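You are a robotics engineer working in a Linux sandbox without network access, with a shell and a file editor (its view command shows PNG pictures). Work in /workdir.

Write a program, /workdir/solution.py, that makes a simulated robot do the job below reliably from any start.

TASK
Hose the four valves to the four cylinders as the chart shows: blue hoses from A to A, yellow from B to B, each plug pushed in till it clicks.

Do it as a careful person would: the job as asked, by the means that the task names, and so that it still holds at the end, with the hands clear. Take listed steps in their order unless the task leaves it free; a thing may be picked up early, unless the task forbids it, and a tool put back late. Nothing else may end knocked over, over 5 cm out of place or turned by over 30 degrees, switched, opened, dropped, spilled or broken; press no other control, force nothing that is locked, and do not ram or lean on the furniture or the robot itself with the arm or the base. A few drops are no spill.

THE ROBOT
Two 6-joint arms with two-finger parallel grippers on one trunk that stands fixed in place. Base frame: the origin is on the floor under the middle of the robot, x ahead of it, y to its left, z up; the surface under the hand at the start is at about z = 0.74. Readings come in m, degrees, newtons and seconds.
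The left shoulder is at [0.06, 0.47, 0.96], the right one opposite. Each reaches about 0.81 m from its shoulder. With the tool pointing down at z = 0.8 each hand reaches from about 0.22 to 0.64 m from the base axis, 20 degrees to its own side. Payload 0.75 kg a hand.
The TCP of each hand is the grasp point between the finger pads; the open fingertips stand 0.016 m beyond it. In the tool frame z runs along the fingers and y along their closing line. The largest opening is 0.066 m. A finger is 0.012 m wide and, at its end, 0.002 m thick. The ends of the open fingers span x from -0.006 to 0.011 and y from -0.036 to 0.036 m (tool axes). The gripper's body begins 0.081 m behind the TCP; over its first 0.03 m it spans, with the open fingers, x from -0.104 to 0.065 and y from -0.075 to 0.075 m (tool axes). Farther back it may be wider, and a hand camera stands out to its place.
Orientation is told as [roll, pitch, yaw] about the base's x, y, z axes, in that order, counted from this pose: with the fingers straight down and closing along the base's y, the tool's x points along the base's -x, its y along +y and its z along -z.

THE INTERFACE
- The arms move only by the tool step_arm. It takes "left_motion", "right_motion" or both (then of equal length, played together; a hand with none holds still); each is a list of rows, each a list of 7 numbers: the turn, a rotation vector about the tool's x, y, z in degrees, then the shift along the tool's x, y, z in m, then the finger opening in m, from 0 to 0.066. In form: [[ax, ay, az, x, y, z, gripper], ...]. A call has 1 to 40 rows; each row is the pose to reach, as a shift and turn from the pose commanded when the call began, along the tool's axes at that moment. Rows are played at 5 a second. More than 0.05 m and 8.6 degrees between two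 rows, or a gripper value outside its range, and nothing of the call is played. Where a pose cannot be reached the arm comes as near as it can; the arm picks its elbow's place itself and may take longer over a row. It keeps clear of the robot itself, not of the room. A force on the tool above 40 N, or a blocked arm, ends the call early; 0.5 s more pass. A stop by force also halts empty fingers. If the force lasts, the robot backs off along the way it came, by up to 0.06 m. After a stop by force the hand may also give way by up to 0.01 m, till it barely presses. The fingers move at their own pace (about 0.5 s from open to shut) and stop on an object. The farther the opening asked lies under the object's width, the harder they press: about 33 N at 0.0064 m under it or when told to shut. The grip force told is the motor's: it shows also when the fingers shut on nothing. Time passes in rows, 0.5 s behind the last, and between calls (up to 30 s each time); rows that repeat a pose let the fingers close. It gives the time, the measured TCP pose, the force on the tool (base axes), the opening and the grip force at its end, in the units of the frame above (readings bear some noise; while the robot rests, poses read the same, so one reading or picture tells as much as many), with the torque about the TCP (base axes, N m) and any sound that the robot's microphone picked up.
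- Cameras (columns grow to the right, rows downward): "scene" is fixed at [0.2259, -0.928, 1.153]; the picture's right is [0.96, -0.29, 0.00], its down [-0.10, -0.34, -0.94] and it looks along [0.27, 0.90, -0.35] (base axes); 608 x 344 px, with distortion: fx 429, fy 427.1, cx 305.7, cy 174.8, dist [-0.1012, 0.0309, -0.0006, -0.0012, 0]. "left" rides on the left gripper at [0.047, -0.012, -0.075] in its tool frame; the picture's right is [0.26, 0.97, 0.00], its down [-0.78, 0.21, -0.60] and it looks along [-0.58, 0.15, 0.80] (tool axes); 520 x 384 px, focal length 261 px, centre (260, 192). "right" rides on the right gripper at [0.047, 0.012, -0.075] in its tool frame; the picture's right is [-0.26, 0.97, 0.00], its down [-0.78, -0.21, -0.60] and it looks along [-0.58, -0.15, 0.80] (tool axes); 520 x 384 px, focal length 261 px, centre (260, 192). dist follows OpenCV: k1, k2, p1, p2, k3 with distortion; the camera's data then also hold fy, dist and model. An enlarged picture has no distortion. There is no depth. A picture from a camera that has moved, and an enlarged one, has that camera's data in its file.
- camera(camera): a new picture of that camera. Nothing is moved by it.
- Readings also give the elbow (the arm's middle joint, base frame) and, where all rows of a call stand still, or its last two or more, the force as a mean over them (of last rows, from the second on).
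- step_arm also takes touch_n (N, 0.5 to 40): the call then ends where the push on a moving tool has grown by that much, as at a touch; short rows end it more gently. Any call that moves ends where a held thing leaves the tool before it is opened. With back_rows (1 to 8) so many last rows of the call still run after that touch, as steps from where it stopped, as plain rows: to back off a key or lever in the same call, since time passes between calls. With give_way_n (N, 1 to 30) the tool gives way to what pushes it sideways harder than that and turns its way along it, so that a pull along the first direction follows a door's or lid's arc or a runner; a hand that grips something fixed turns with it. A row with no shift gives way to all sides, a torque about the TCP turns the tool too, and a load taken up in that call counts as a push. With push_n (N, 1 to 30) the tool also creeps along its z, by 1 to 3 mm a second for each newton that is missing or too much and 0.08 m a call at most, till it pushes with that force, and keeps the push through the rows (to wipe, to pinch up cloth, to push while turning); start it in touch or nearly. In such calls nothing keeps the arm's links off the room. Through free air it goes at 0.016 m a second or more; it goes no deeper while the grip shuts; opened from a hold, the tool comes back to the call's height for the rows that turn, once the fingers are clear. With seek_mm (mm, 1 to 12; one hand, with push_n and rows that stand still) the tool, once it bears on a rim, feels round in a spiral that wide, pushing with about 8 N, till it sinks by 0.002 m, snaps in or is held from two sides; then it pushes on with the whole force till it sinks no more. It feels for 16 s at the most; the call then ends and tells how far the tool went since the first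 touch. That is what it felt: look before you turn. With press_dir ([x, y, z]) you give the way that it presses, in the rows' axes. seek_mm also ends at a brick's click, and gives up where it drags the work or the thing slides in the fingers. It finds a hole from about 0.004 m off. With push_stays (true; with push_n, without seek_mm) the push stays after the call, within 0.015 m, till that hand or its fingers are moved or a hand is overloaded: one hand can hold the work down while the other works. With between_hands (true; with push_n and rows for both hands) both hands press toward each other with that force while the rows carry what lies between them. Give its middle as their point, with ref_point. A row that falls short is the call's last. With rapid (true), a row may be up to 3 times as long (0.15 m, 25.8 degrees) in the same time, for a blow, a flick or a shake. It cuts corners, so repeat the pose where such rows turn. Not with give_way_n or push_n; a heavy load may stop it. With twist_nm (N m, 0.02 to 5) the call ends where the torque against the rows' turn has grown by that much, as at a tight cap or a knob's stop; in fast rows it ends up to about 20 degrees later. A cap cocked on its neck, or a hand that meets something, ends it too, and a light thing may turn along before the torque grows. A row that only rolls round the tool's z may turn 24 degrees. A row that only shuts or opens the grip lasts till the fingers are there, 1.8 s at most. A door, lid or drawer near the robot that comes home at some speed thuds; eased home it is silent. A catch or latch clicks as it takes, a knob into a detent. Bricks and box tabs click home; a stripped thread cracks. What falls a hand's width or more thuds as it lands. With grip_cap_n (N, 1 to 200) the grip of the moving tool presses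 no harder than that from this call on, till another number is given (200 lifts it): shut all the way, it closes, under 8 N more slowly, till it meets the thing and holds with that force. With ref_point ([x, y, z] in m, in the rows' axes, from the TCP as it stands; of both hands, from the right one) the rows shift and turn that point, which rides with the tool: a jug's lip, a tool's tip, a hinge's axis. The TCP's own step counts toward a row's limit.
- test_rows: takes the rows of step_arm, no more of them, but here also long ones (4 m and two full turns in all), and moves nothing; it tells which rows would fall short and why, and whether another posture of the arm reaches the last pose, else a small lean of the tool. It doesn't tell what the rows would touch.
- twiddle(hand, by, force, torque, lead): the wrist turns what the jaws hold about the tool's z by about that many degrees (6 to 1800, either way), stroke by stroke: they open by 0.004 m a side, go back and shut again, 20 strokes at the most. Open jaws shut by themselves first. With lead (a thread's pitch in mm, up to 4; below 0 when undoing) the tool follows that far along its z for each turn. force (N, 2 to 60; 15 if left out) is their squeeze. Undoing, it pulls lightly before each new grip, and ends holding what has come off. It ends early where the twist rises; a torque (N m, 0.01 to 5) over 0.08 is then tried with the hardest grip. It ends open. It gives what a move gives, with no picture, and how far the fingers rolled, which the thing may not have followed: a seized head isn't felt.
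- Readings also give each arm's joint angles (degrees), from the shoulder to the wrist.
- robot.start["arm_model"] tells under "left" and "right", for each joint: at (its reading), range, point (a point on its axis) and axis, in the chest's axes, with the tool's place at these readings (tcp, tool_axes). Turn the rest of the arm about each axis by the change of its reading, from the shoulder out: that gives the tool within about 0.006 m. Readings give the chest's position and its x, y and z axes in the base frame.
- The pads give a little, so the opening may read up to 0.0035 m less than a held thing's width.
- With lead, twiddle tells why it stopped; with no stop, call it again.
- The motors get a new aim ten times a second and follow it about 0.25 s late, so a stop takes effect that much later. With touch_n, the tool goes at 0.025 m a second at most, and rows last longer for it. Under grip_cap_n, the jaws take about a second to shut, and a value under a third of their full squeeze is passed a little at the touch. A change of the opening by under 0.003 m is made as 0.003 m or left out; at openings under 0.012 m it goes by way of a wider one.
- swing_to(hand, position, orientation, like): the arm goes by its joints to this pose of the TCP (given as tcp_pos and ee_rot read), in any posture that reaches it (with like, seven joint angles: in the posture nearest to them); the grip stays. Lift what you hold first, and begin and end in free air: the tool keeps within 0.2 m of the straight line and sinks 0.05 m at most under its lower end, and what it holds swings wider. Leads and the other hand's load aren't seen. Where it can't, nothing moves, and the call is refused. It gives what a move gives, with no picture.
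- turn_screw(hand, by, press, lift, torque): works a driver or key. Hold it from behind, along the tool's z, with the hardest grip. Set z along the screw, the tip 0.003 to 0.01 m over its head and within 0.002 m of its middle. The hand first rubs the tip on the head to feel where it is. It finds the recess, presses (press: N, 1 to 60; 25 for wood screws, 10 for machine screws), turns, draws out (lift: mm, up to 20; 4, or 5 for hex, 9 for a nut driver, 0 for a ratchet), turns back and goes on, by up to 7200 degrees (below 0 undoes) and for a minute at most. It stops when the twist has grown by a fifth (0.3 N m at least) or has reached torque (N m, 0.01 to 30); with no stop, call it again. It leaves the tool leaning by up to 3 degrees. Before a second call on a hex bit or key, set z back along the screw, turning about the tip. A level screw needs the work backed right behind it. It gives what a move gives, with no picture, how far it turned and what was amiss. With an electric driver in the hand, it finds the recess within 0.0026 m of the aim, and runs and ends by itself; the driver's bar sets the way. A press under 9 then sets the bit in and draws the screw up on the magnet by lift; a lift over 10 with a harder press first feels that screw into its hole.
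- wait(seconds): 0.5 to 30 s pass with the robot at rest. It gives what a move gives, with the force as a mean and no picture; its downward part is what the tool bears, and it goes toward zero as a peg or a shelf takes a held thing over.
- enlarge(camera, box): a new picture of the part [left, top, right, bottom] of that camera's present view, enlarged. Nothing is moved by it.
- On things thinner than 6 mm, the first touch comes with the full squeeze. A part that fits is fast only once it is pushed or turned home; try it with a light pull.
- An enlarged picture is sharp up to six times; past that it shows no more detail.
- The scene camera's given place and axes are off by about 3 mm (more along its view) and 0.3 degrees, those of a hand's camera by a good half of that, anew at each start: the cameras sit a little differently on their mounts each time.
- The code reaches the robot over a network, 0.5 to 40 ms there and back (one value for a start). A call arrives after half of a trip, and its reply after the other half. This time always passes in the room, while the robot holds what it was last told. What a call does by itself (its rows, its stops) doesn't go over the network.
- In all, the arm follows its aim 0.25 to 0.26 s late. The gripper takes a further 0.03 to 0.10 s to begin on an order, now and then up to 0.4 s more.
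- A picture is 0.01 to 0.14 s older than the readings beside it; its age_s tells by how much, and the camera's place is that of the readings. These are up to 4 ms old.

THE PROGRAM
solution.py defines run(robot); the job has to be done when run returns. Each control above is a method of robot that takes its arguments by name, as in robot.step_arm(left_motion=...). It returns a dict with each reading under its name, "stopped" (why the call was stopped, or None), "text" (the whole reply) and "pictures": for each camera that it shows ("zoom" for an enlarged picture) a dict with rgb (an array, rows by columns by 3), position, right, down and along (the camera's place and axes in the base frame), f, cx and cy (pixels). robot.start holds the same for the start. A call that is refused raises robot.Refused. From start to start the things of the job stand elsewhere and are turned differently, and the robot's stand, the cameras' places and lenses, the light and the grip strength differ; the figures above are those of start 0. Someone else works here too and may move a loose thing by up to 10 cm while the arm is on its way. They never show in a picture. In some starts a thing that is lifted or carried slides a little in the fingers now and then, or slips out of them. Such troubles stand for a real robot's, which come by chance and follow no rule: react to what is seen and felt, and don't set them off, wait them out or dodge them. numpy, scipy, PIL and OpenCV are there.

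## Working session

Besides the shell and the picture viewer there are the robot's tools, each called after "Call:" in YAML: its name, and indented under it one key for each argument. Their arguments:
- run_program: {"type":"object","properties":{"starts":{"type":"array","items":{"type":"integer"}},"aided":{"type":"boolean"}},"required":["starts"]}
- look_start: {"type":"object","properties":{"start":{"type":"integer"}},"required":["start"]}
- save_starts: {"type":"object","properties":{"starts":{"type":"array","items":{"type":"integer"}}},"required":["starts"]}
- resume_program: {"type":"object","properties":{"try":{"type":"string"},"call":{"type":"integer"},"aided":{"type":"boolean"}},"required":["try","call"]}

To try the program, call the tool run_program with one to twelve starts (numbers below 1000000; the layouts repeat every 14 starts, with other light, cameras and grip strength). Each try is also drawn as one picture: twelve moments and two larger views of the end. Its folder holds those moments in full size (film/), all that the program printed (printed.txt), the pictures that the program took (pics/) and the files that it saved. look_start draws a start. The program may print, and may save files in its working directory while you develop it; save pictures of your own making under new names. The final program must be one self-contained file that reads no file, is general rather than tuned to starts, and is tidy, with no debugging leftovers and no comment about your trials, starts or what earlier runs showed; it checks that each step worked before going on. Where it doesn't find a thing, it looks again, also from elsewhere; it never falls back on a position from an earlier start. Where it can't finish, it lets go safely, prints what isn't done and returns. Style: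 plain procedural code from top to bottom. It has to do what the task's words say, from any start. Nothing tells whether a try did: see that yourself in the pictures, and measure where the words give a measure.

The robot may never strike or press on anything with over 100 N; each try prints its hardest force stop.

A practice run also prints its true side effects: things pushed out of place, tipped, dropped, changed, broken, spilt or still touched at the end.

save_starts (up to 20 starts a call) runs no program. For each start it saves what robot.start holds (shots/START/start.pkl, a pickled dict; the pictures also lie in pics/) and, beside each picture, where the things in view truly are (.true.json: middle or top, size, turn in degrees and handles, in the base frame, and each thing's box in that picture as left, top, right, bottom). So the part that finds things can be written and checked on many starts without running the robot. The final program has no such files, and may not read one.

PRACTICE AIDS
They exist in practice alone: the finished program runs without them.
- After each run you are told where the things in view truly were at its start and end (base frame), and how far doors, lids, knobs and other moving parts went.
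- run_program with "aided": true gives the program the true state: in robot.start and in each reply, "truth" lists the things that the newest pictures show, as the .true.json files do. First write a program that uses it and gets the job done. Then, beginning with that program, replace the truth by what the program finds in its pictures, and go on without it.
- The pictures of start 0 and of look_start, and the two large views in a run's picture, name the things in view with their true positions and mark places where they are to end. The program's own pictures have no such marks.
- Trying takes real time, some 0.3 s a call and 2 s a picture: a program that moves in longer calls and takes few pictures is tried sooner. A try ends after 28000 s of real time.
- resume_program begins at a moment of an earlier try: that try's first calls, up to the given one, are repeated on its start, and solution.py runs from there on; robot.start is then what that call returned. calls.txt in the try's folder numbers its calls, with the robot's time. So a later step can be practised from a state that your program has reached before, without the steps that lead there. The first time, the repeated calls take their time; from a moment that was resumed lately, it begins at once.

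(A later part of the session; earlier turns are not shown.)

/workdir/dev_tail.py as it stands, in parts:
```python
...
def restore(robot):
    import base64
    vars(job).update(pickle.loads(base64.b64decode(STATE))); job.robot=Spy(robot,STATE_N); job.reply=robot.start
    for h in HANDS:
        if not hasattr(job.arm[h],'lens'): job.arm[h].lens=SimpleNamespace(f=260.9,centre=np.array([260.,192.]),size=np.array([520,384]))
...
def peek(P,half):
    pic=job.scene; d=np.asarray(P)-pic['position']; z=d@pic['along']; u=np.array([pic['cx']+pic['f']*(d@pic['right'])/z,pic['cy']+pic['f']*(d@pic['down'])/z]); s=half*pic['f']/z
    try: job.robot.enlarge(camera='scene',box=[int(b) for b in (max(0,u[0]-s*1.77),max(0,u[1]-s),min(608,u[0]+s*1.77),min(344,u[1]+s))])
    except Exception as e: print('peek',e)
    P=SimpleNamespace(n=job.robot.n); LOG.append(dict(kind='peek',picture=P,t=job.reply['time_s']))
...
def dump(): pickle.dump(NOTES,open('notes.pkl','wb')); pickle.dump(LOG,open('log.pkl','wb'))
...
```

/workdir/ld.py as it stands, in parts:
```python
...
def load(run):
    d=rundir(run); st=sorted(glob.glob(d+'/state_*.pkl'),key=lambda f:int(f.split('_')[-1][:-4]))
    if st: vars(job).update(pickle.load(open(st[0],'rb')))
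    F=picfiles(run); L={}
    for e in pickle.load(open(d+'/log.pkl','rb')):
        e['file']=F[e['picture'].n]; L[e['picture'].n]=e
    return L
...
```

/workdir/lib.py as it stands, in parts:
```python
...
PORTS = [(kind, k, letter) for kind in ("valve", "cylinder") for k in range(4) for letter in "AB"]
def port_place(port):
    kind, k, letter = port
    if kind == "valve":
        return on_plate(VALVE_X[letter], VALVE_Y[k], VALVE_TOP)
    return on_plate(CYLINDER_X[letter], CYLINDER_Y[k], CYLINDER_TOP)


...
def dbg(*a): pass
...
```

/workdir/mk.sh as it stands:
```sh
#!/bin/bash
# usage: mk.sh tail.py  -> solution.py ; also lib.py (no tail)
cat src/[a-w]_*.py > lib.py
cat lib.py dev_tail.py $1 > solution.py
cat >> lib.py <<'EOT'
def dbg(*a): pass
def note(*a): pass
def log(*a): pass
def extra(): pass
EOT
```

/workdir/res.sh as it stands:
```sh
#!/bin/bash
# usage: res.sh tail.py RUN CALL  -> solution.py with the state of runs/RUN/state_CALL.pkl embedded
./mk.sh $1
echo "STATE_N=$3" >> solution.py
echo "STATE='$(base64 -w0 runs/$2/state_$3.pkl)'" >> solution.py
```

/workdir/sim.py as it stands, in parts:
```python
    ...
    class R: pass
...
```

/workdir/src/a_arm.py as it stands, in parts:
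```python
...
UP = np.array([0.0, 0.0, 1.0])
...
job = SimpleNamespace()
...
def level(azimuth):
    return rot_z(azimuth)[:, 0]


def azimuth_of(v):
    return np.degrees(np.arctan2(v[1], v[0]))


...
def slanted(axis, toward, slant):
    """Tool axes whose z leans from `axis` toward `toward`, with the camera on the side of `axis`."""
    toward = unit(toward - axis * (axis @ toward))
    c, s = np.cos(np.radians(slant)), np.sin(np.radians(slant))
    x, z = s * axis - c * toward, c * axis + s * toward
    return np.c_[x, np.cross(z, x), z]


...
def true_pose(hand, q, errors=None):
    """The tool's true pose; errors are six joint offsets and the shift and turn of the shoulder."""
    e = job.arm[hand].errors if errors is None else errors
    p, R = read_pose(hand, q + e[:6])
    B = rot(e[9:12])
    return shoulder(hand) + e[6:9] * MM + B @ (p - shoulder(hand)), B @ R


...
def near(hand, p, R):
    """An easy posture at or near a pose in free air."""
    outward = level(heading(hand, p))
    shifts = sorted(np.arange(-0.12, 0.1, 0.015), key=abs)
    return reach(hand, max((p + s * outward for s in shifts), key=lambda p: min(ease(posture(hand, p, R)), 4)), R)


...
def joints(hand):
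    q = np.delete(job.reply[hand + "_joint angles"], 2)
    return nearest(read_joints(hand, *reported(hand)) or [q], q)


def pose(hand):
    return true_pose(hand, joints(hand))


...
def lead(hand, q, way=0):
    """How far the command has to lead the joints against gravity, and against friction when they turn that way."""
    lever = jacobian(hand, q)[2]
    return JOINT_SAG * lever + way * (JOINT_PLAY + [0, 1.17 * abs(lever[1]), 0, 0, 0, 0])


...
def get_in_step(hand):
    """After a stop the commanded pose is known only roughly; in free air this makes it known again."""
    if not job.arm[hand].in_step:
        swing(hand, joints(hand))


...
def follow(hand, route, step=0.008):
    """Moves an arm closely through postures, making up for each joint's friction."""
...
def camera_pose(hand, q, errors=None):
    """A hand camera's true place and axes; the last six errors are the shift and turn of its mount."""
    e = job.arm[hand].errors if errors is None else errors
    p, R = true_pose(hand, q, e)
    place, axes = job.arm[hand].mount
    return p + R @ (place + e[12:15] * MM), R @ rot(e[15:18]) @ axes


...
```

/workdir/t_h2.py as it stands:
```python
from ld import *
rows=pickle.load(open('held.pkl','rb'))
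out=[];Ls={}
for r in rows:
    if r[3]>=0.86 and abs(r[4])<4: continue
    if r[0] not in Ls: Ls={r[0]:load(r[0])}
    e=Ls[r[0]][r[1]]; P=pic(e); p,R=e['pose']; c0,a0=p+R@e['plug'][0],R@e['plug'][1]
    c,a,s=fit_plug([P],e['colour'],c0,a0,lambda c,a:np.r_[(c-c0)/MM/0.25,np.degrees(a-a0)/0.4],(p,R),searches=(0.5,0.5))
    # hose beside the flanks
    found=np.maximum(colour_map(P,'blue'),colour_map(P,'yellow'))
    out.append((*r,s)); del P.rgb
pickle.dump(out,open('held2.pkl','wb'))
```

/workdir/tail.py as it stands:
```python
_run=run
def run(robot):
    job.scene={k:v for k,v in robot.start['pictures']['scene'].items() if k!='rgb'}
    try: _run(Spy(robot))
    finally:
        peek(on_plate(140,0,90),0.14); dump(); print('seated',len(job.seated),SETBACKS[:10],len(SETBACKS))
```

```bash
cd /workdir && grep -v "upright\|  off\|  plug" runs/038_start119/dev.log | awk '$2>178 && $2<457' | cut -c1-170 | grep -v " hole " | head -90; python3 ld.py 3 1 034_start105:262,266 034_start106:233,243,250 038_start119:215,225,298,301
```

```text
113 178.4 HOSE (('left', ('valve', 0, 'A'), 48), ('right', ('cylinder', 1, 'A'), 48))
117 187.0 pick left (1, 48, 0, 0) 0.86 0.86 [-0.6 -0.7 -1.2] [-0.186  -0.9824 -0.0182]
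119 190.1 at plug [-1.3 -0.5  1.8]
120 191.5 closed left 0.0108 ('slant 47', array([-0.3,  0. , -0.8]))
124 203.4 held left 0.98 [ 0.3  0.1 -0. ] [ 0.2  0.6 -0.2] 0.0108
129 205.8 hangs [ 6. 11. -1.] [-2. -2.]
136 212.5 closed right 0.0108 ('slant 55', array([3.2, 0. , 1.3]))
137 212.5 held right 0.86 [ 1.7  0.  -3.9] [-4.3 -3.   5.3] 0.0108
138 219.3 ILL HELD ['right'] [('slant 48', array([ 7.7,  0. , -0.4]))]
145 238.9 held left 0.89 [-0.7  0.2  0. ] [-0.4 -0.1  0.5] 0.0108
154 243.6 hangs [ -6. -19.   8.] [-0.  9.]
165 252.1 closed right 0.0115 ('slant 60', array([2.5, 0. , 0.2]))
166 252.1 held right 0.9 [1.1 0.1 0.3] [ 0.4 -0.2 -0.8] 0.0115
167 259.1 plug_in left ('valve', 0, 'A') 0.7467077239656081 -85 ('slant 46', array([-0.5,  0.3, -1. ]))
171 267.1 held left 0.93 [ 0.7 -1.1  0.5] [ 0.2 -0.7 -0.2] 0.0108
174 270.8 try 0 [-0.6 -0.7  3.3] [ 0.7 -0.1 -1.1] [ 0.6  0.1 -5.3] [-2. -3. 10.]
175 271.9 push 14 [ 1.1  0.3 -7.7] [-8. -6. 18.] [ 0.  -0.  -0.4 -1.   0.1  1.2] 
176 273.0 push 20 [  1.1   0.1 -11.4] [ 0.  0. 22.] [ 0.1  0.4 -0.2  0.8 -0.2 -0.6] snap
178 274.4 held left 0.73 [-0.2  0.2  0.2] [-0.  -0.1  0. ] 0.0108
178 274.4 SEAT ('valve', 0, 'A') snap [ 0.2 -1.2 10.7] True
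181 282.1 plug_in right ('cylinder', 1, 'A') 6.418076106899104 5 ('slant 61', array([2.7, 0.1, 1.3]))
185 291.0 held right 0.88 [ 0.4 -0.1 -0.6] [ 0.3  0.  -0.6] 0.0115
188 294.6 try 0 [ 2.9 -0.6  4.6] [ 2.5 -0.4  2.2] [ 2.8 -0.6 -0.2] [-2. -4. 15.]
192 299.4 try 0 [-0.5  0.1  3.2] [ 1.6 -1.2 -0.1] [ 2.1 -1.  -0.3] [ -6. -10.  16.]
195 301.8 held right 0.87 [ 0.5 -0.3  0.3] [ 0.3  0.1 -0.6] 0.0115
198 305.4 try 0 [-0.5  1.   4. ] [2.  0.2 1.8] [ 3.3 -0.9 -0.7] [-5. -4. 18.]
202 310.2 try 1.3 [1.3 0.8 2.3] [ 3.2 -0.  -0.1] [ 3.5 -0.1 -0.7] [-4. -6. 17.]
205 312.6 held right 0.83 [-0.4  0.4  0.2] [-1.6 -0.4  2.9] 0.0115
208 316.3 try 0 [-1.9  1.6  1.1] [-0.6  1.5 -0.2] [ 0.4  1.9 -0.5] [-5. -6. 16.]
212 321.0 try -1.3 [-1.6  0.3  1.9] [-0.9  0.7 -0.4] [-0.2  1.2 -0.6] [-2. -2. 14.]
215 323.4 held right 0.95 [ 0.1  0.2 -0.1] [ 1.3  0.3 -2.2] 0.0115
218 327.1 try 0 [ 1.1 -0.9  3.3] [ 2.   0.6 -0. ] [ 2.3  0.8 -0.5] [-3. -6. 16.]
222 331.8 try 0 [-0.3  0.3  3. ] [2.1 1.2 1.5] [ 2.5  0.  -1. ] [-1.  0. 14.]
225 334.3 held right 0.88 [-0.1 -0.3 -0.6] [ 1.8  0.1 -3.6] 0.0115
228 337.9 try 0.7 [ 1.6 -1.7  2.7] [2.4 0.2 1. ] [ 3.2 -0.2 -0.4] [ -5. -10.  17.]
232 342.6 try -0.7 [ 0.7 -0.4  3.3] [1.3 0.  1. ] [ 2.1 -0.5 -0.7] [ -6. -10.  19.]
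233 343.8 SETBACK the stem doesn't find the hole
236 344.9 held right 0.72 [ 0.4 -0.2 -0.3] [ 0.8  0.3 -1.8] 0.0115
236 344.9 plug_in right ('cylinder', 1, 'A') 17.035578583942957 75 ('slant 67', array([ 3.4, -0.2,  2.2]))
240 354.2 held right 0.85 [-0.3  0.4  0.2] [-0.1 -0.1  0.2] 0.0115
243 358.1 try 0 [4.6 3.2 8.8] [6.  1.9 5.9] [4.1 1.2 0.2] [-1.  3. 18.]
247 362.8 try 0 [1.9 1.4 4.7] [3.7 0.4 3.6] [ 2.9 -0.3  0.2] [-2.  4. 16.]
250 365.2 held right 0.88 [ 0.1 -0.2 -0.2] [-0.   0.1  0.1] 0.0115
253 368.9 try 0 [-0.2 -1.3  2.9] [ 1.4 -1.2  2.1] [ 2.3 -2.  -0.4] [-5.  2. 19.]
257 373.8 try 1.3 [ 0.6 -0.9  1.8] [ 2.5 -2.1  0.4] [ 2.8 -1.6 -1.4] [-2.  3. 14.]
260 376.3 held right 0.79 [-0.2  0.3 -0.3] [ 1.3 -0.2 -3.3] 0.0115
263 380.6 try 0 [ 1.3 -3.5  7.2] [ 2.  -4.   4.8] [ 0.4 -5.8 -0.1] [-2.  2. 17.]
267 385.6 try -1.3 [-0.5 -4.5  4.5] [ 0.5 -4.1  3.5] [ 0.1 -4.1  0.5] [-0. -0. 19.]
270 388.0 held right 0.88 [ 0.8  0.  -0.9] [ 0.6 -0.  -1.9] 0.0115
273 391.7 try 0 [ 0.5 -2.5  5.9] [ 1.3 -3.3  3.6] [ 0.6 -3.9 -1. ] [-2.  1. 18.]
277 396.4 try 0 [-0.3 -1.3  3.6] [ 2.  -1.9  2.6] [ 1.5 -2.6 -0.9] [-6.  2. 19.]
280 398.8 held right 0.83 [-0.6 -0.1  1. ] [-0.6 -0.   1.8] 0.0115
283 402.5 try 0.7 [-0.6 -1.6  0.7] [-0.2 -2.2 -0.5] [-0.1 -1.9 -4.2] [-3.  2. 15.]
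284 403.6 push 14 [ 0.1 -2.3 -6.6] [-7.  3. 28.] [ 0.  -0.5 -0.1 -0.1 -0.9 -0.6] 
285 404.8 push 20 [ 0.3 -2.5 -7.7] [-12.   6.  33.] [ 0.1 -0.4 -0.2 -0.2 -1.3 -0.9] 
286 405.9 push 25 [ 0.4 -2.6 -8.2] [-8.  3. 38.] [ 0.1 -0.4 -0.3 -0.2 -1.5 -0.7] 
287 406.7 TEXT ['stopped in row 2 (right hand): the force on the tool passed its limit at 40 N (the readings are from after the stop); the commanded pose is now the measu
287 406.7 SETBACK stopped in row 2 (right hand): the force on the tool passed its limit at 40 N (the readings are from after the stop)
293 416.2 plug_in right ('cylinder', 1, 'A') 0.744837995772804 25 ('slant 0', array([0., 0., 0.]))
297 426.0 closed right 0.0115 ('slant 48', array([3.8, 0. , 1.3]))
298 426.0 held right 0.88 [-1.1 -0.  -1.2] [ 1.9 -0.8 -2.2] 0.0115
299 427.1 push 14 [ 2.7 -0.2 -7. ] [-3. -2. 20.] [-0.2  0.  -0.6  0.8 -0.1 -0.9] 
301 428.5 held right 0.8 [ 0.1  0.  -1.3] [ 2.1  0.1 -2.7] 0.0112
301 428.5 SEAT ('cylinder', 1, 'A')  [ 1.3  0.6 15.9] True
302 429.6 pull 8 [-0.4  0.   0.4] [4.8, 9.0, -14.1] 
303 430.8 pull 16 [ 5.   7.5 29.7] [0.1, 0.2, -3.5] 
305 431.9 held right 0.8 [-0.1 -0.   0.1] [ 0.   0.1 -0. ] 0.0112
306 433.1 SETBACK the plug doesn't go home; a hose may lie under it
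309 434.0 held right 0.84 [ 0.3  0.3 -0. ] [ 1.5  0.2 -2.1] 0.0112
309 434.0 plug_in right ('cylinder', 1, 'A') 1.8568679270774249 20 ('slant 57', array([ 4.7,  0.2, -0.1]))
313 439.5 held right 0.86 [-0.3  0.1  0.1] [-1.1 -0.2  1.6] 0.0112
316 443.2 try 0 [-0.3  2.   3.6] [ 0.7 -0.2 -1.5] [ 0.7 -0.1 -5.2] [-4. -4. 12.]
317 444.3 push 14 [ 1.6 -0.  -7. ] [-6. -4. 21.] [-0.2 -0.2 -0.  -0.3 -0.3  0.2] 
318 445.4 push 20 [ 1.9 -0.  -7.4] [-6. -5. 29.] [-0.2 -0.1  0.  -0.7 -0.3  0.7] 
319 446.6 push 25 [ 1.9 -0.  -8.2] [-5. -2. 32.] [-0.3 -0.1 -0.  -0.5 -0.5  0.4] 
320 447.7 push 30 [  0.8  -0.2 -12.9] [-4. -4. 32.] [-0.4  0.3 -0.  -0.4 -1.   0.2] snap
322 449.2 held right 0.77 [ 0.9 -0.2 -3.7] [ 3.5  0.3 -5.6] 0.0108
322 449.2 SEAT ('cylinder', 1, 'A') snap [-2.8 -1.1 10.7] True
325 456.3 HOSE (('left', ('valve', 2, 'A'), 48), ('right', ('cylinder', 3, 'A'), 48))
```

View /workdir/m.png

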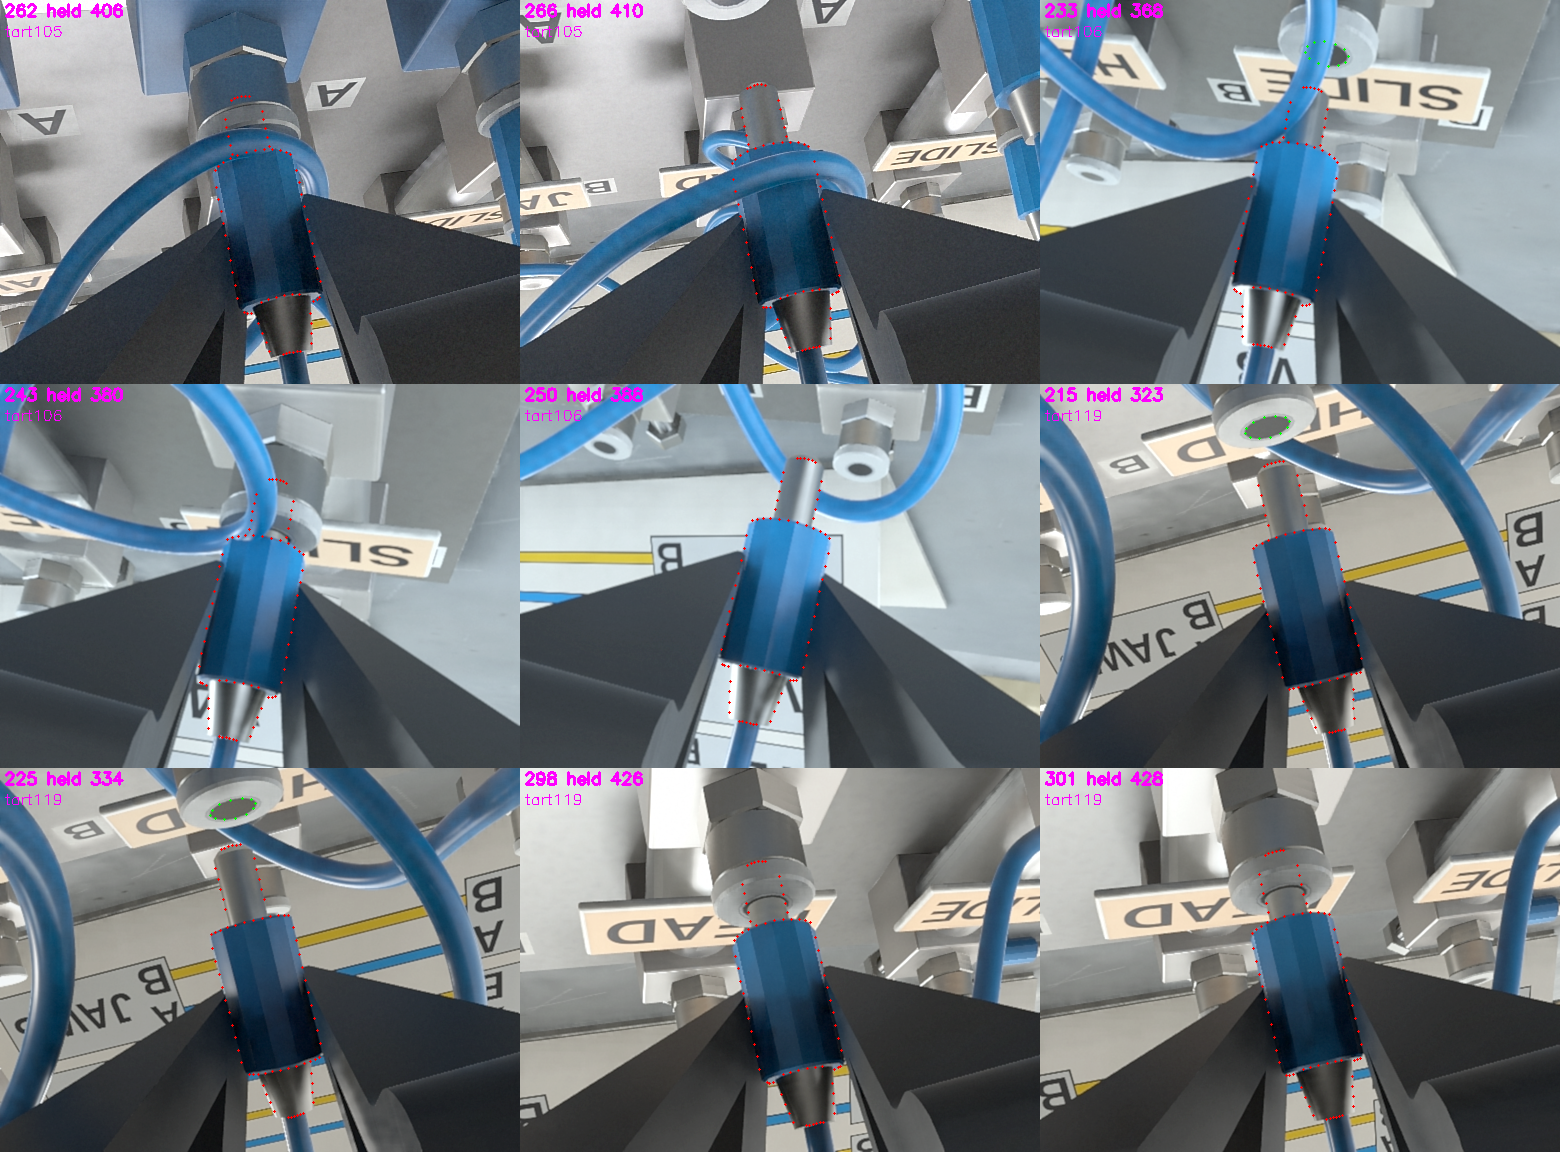

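```bash
cd /workdir
python3 - <<'E'
from ld import *
load('038_start116')
N=pickle.load(open('runs/038_start116/notes.pkl','rb'))
for n in N:
    if n[0]=='play' and 418<=n[5]<=445:
        q,f,m,o,_=n[3]['right']; p,R=true_pose('right',q); cam=camera_pose('right',q)[0]
        print(n[5],p.round(3),'z',R[:,2].round(2),'cam',cam.round(3),f,m,o)
print(job.plate[0],[ (pt,port_place(pt).round(3)) for pt in PORTS if pt[1]<2])
E
sed -n 44,70p dev_tail.py
```

```text
418 [ 0.303 -0.235  0.991] z [ 0.01  0.72 -0.69] cam [ 0.289 -0.323  1.008] [-0.4, -0.7, 0.8] [-0.08, 0.09, -0.01] 0.0115
419 [ 0.303 -0.235  0.991] z [ 0.01  0.72 -0.69] cam [ 0.289 -0.323  1.008] [-0.4, -0.7, 1.5] [-0.06, 0.04, -0.01] 0.0115
420 [0.496 0.016 0.903] z [ 0.66  0.32 -0.68] cam [ 0.41  -0.01   0.919] [1.7, 1.4, 3.7] [-0.17, 0.04, -0.05] 0.0115
421 [0.496 0.015 0.874] z [ 0.66  0.32 -0.68] cam [ 0.411 -0.011  0.89 ] [0.6, 1.5, 4.2] [-0.14, 0.01, -0.08] 0.0115
422 [0.493 0.014 0.836] z [ 0.65  0.31 -0.69] cam [ 0.408 -0.011  0.854] [-1.9, -1.6, 2.9] [0.07, 0.05, 0.01] 0.0115
424 [0.495 0.015 0.831] z [ 0.65  0.31 -0.69] cam [ 0.41  -0.011  0.849] [-2.6, -3.1, 3.6] [0.07, 0.08, -0.07] 0.0115
425 [0.495 0.015 0.827] z [ 0.65  0.31 -0.69] cam [ 0.41  -0.012  0.845] [0.8, 2.3, 4.3] [-0.15, 0.04, -0.03] 0.0115
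426 [0.496 0.015 0.827] z [ 0.66  0.31 -0.69] cam [ 0.411 -0.011  0.844] [-3.5, -2.7, 13.5] [0.0, -0.05, -0.15] 0.0115
427 [0.497 0.014 0.837] z [ 0.66  0.3  -0.69] cam [ 0.412 -0.012  0.854] [0.5, 0.4, -5.8] [0.12, -0.04, 0.05] 0.0115
428 [0.497 0.013 0.832] z [ 0.66  0.31 -0.69] cam [ 0.412 -0.013  0.849] [1.0, 2.1, 4.5] [-0.15, 0.02, -0.05] 0.0115
429 [0.498 0.013 0.827] z [ 0.65  0.3  -0.69] cam [ 0.413 -0.012  0.845] [-6.3, -9.4, 3.6] [-0.14, 0.01, -0.12] 0.0115
430 [0.498 0.014 0.822] z [ 0.66  0.3  -0.69] cam [ 0.412 -0.012  0.84 ] [1.7, 1.7, 11.3] [0.03, -0.01, 0.11] 0.0115
431 [0.497 0.014 0.821] z [ 0.66  0.31 -0.68] cam [ 0.412 -0.012  0.837] [-0.4, 1.2, 20.2] [-0.08, 0.06, -0.03] 0.0115
432 [0.497 0.013 0.816] z [ 0.65  0.3  -0.69] cam [ 0.412 -0.013  0.834] [1.8, 0.6, 17.9] [0.23, -0.34, -0.05] 0.0117
433 [0.497 0.013 0.816] z [ 0.66  0.31 -0.69] cam [ 0.412 -0.013  0.833] [0.4, 1.6, 4.0] [-0.05, -0.02, -0.08] 0.0115
435 [0.496 0.013 0.816] z [ 0.65  0.3  -0.69] cam [ 0.411 -0.013  0.834] [-4.8, -5.7, 0.2] [0.12, 0.01, 0.0] 0.0235
436 [ 0.476 -0.004  0.857] z [ 0.65  0.29 -0.7 ] cam [ 0.391 -0.029  0.875] [10.5, 12.2, -8.1] [0.09, -0.14, 0.15] 0.0235
437 [ 0.457 -0.039  0.932] z [ 0.58  0.2  -0.79] cam [ 0.374 -0.061  0.961] [-6.2, -9.9, -3.2] [-0.01, -0.35, -0.07] 0.0235
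439 [ 0.458 -0.037  0.933] z [ 0.58  0.2  -0.79] cam [ 0.375 -0.059  0.962] [-6.5, -10.9, -3.5] [0.04, -0.26, -0.01] 0.0235
440 [ 0.448 -0.049  0.925] z [ 0.55  0.13 -0.82] cam [ 0.366 -0.068  0.959] [-2.3, -5.6, -3.5] [-0.01, -0.46, -0.07] 0.0235
441 [ 0.433 -0.104  0.89 ] z [ 0.38  0.04 -0.93] cam [ 0.358 -0.105  0.942] [-4.1, -5.8, -5.1] [-0.17, -0.32, -0.29] 0.0655
443 [ 0.432 -0.103  0.891] z [ 0.37  0.04 -0.93] cam [ 0.358 -0.105  0.942] [-6.3, -5.6, -4.5] [-0.03, -0.47, -0.33] 0.0236
444 [ 0.427 -0.107  0.888] z [ 0.35  0.01 -0.94] cam [ 0.354 -0.106  0.942] [5.0, 5.8, -4.5] [-0.28, -0.48, -0.41] 0.0236
445 [ 0.412 -0.135  0.864] z [ 0.21 -0.01 -0.98] cam [ 0.349 -0.124  0.927] [-3.0, -1.6, -6.6] [-0.51, -0.21, -0.83] 0.066
[ 0.2569 -0.1012  0.7407] [(('valve', 0, 'A'), array([ 0.35 , -0.03 ,  0.794])), (('valve', 0, 'B'), array([ 0.304, -0.03 ,  0.794])), (('valve', 1, 'A'), array([ 0.35 , -0.078,  0.794])), (('valve', 1, 'B'), array([ 0.304, -0.078,  0.794])), (('cylinder', 0, 'A'), array([0.425, 0.017, 0.795])), (('cylinder', 0, 'B'), array([0.503, 0.016, 0.795])), (('cylinder', 1, 'A'), array([ 0.424, -0.063,  0.795])), (('cylinder', 1, 'B'), array([ 0.502, -0.064,  0.795]))]
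def arm_balls(hand, q):
    """Middles and radii of balls that cover a gripper, its wrist and its forearm."""
    balls = np.array([(2, 0, 0, 20), (2, 0, -45, 38), (52, -14 * SIDE[hand], -86, 24), (-82, 0, -119, 34),
                      (-45, 0, -115, 28), (0, 0, -150, 40)] + [(0, y, -105, 34) for y in (-50, 0, 50)]) * MM
    p, R = true_pose(hand, q)
    elbow = shoulder(hand) + rot_z(-SIDE[hand] * q[0]) @ rot_y(q[1]) @ UPPER_ARM
    return (np.r_[p + balls[:, :3] @ R.T, np.linspace(p - HAND_LENGTH * R[:, 2], elbow, 7)],
            np.r_[balls[:, 3], np.full(7, 0.042)])


def arms_gap(postures):
    (a, a_radii), (b, b_radii) = (arm_balls(hand, postures[hand]) for hand in HANDS)
    return (np.linalg.norm(a[:, None] - b, axis=2) - a_radii[:, None] - b_radii).min()


def check_gap(paths,first):
    n=max(len(p) for p in paths.values()); g=1
    for k in range(first,min(first+40,n),2):
        g=min(g,arms_gap({h:(paths[h][min(k,len(paths[h])-1)] if h in paths else job.arm[h].command) for h in HANDS}))
    if g<0.035: dbg('GAP',round(g*1000))
def setback(s):
    dbg('SETBACK',s); t=str(s); SETBACKS.append((round(job.reply['time_s']),t[t.find(':')+1:][:28]))
    if len(SETBACKS)<12: peek_all()
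```

```bash
cd /workdir && cat > tail_hook.py <<'E'
def show(tag):
    h='right'; p,R=pose(h); dbg(tag,p.round(3),R[:,2].round(2),job.reply[h+'_force'],job.reply[h+'_moment'],(joints(h)+lead(h,joints(h))-job.arm[h].command).round(1)); peek(p+[-.04,0,-.02],0.1)
def run(robot):
    restore(robot); job.robot.n=437
    h='right'; job.arm[h].command=joints(h)+lead(h,joints(h)); job.arm[h].in_step=False
    try:
        get_in_step(h); show('start')
        p,R=pose(h); az=azimuth_of(R[:,2])
        low=np.r_[p[:2],0.88]
        R1=slanted(-UP,level(az),48)
        follow(h,[near(h,low+0.02*level(az),R1)],0.02); show('low')
        R2=slanted(-UP,level(az),80)
        follow(h,[near(h,low+0.04*level(az)+0.045*UP,R2)],0.02); show('tilt')
        for k in range(1,7):
            follow(h,[near(h,low+0.04*level(az)+(0.045+0.02*k)*UP,R2)],0.02); show('up')
    except Setback as t: dbg('SB',t); show('sb')
    finally: dump()
E
./res.sh tail_hook.py 038_start116 440
```

```text
(no output)
```

Call:
resume_program:
  try: "038_start116"
  call: 437

```text
start 116: the program ran to its end; ended at 702 s after 18 calls; force stops 1, the hardest at 40 N; side effects: none; picture: runs/039_start116/film.png
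truly, at the start (base frame, m): blue air hose middle [0.256, 0.253, 0.743]; blue hose plug middle [0.265, 0.152, 0.746], turned 24.0 degrees; blue hose plug middle [0.307, 0.165, 0.746], turned 31.0 degrees; blue air hose middle [0.359, 0.231, 0.743]; blue hose plug middle [0.342, 0.13, 0.746], turned 10.0 degrees; blue hose plug middle [0.386, 0.132, 0.746], turned 18.0 degrees; blue air hose middle [0.441, 0.239, 0.743]; blue hose plug middle [0.42, 0.139, 0.746], turned 7.0 degrees; blue hose plug middle [0.464, 0.14, 0.746], turned 15.0 degrees; blue air hose middle [0.619, 0.188, 0.743]; blue hose plug middle [0.578, 0.094, 0.746], turned -5.0 degrees; blue hose plug middle [0.621, 0.086, 0.746], turned 3.0 degrees; yellow air hose middle [0.319, -0.477, 0.743]; yellow hose plug middle [0.319, -0.375, 0.746], turned -10.0 degrees; yellow hose plug middle [0.365, -0.384, 0.746], turned 162.0 degrees; yellow air hose middle [0.376, -0.413, 0.744]
truly, at the end (base frame, m): blue air hose middle [0.391, -0.006, 0.877]; blue hose plug middle [0.348, -0.028, 0.805], turned 52.0 degrees; blue hose plug middle [0.422, -0.06, 0.806], turned 146.0 degrees; blue air hose middle [0.423, -0.134, 0.872]; blue hose plug middle [0.348, -0.172, 0.805], turned 105.0 degrees; blue hose plug middle [0.422, -0.14, 0.806], turned 29.0 degrees; blue air hose middle [0.423, -0.152, 0.846]; blue hose plug middle [0.348, -0.124, 0.805], turned 137.0 degrees; blue hose plug middle [0.422, -0.22, 0.806], turned 30.0 degrees; blue air hose middle [0.419, -0.051, 0.828]; blue hose plug middle [0.422, 0.02, 0.806], turned 124.0 degrees; blue hose plug middle [0.348, -0.076, 0.805], turned 20.0 degrees; yellow air hose middle [0.417, -0.17, 0.845]; yellow hose plug middle [0.5, -0.14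, 0.806], turned 70.0 degrees; yellow hose plug middle [0.302, -0.172, 0.805], turned 112.0 degrees; yellow air hose middle [0.408, -0.171, 0.843]
```

```bash
cd /workdir && cut -c1-220 runs/039_start116/dev.log; python3 ld.py 3 0.95 039_start116:peek
```

```text
438 693.1 start [ 0.457 -0.037  0.932] [ 0.58  0.2  -0.79] [4.0, 7.3, -3.2] [0.17, -0.39, 0.03] [ 0.   0.1 -0.2  0.  -0.2 -0. ]
440 694.6 low [ 0.477 -0.03   0.881] [ 0.7   0.25 -0.67] [1.8, 0.5, 2.7] [-0.12, 0.01, -0.04] [-0.3 -0.9 -0.6  0.7 -0.1 -1. ]
442 696.6 tilt [ 0.494 -0.023  0.928] [ 0.93  0.32 -0.17] [1.5, 1.8, 3.3] [-0.08, 0.14, 0.07] [-0.  -1.  -0.6  0.7  0.2 -0.7]
444 697.7 up [ 0.495 -0.02   0.949] [ 0.93  0.33 -0.17] [-0.9, 1.9, -5.9] [0.05, -0.04, -0.03] [ 0.4  0.7 -0.1  0.2 -0.1 -0.5]
446 698.6 up [ 0.495 -0.021  0.967] [ 0.93  0.33 -0.17] [5.1, 9.0, -5.3] [0.13, -0.11, -0.04] [ 0.3  0.7 -0.8  0.  -0.2  0.1]
448 699.5 up [ 0.495 -0.023  0.989] [ 0.93  0.32 -0.16] [-0.3, -0.8, -6.5] [0.1, -0.09, -0.06] [ 0.3  0.6  0.4 -0.2  0.5  0.3]
450 700.5 up [ 0.496 -0.024  1.008] [ 0.93  0.32 -0.17] [-1.2, 0.5, -6.8] [0.12, -0.08, -0.09] [ 0.2  0.7  0.4 -0.5  0.2  0.5]
452 701.4 up [ 0.497 -0.024  1.029] [ 0.93  0.32 -0.17] [1.2, 0.5, -6.0] [0.1, -0.09, -0.08] [-0.3  0.7  0.2 -0.3  0.2  0.4]
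454 702.3 up [ 0.495 -0.024  1.049] [ 0.93  0.33 -0.17] [0.1, -0.3, -5.6] [0.08, -0.08, -0.09] [-0.4  0.3  0.9 -1.  -0.2  0.9]
```

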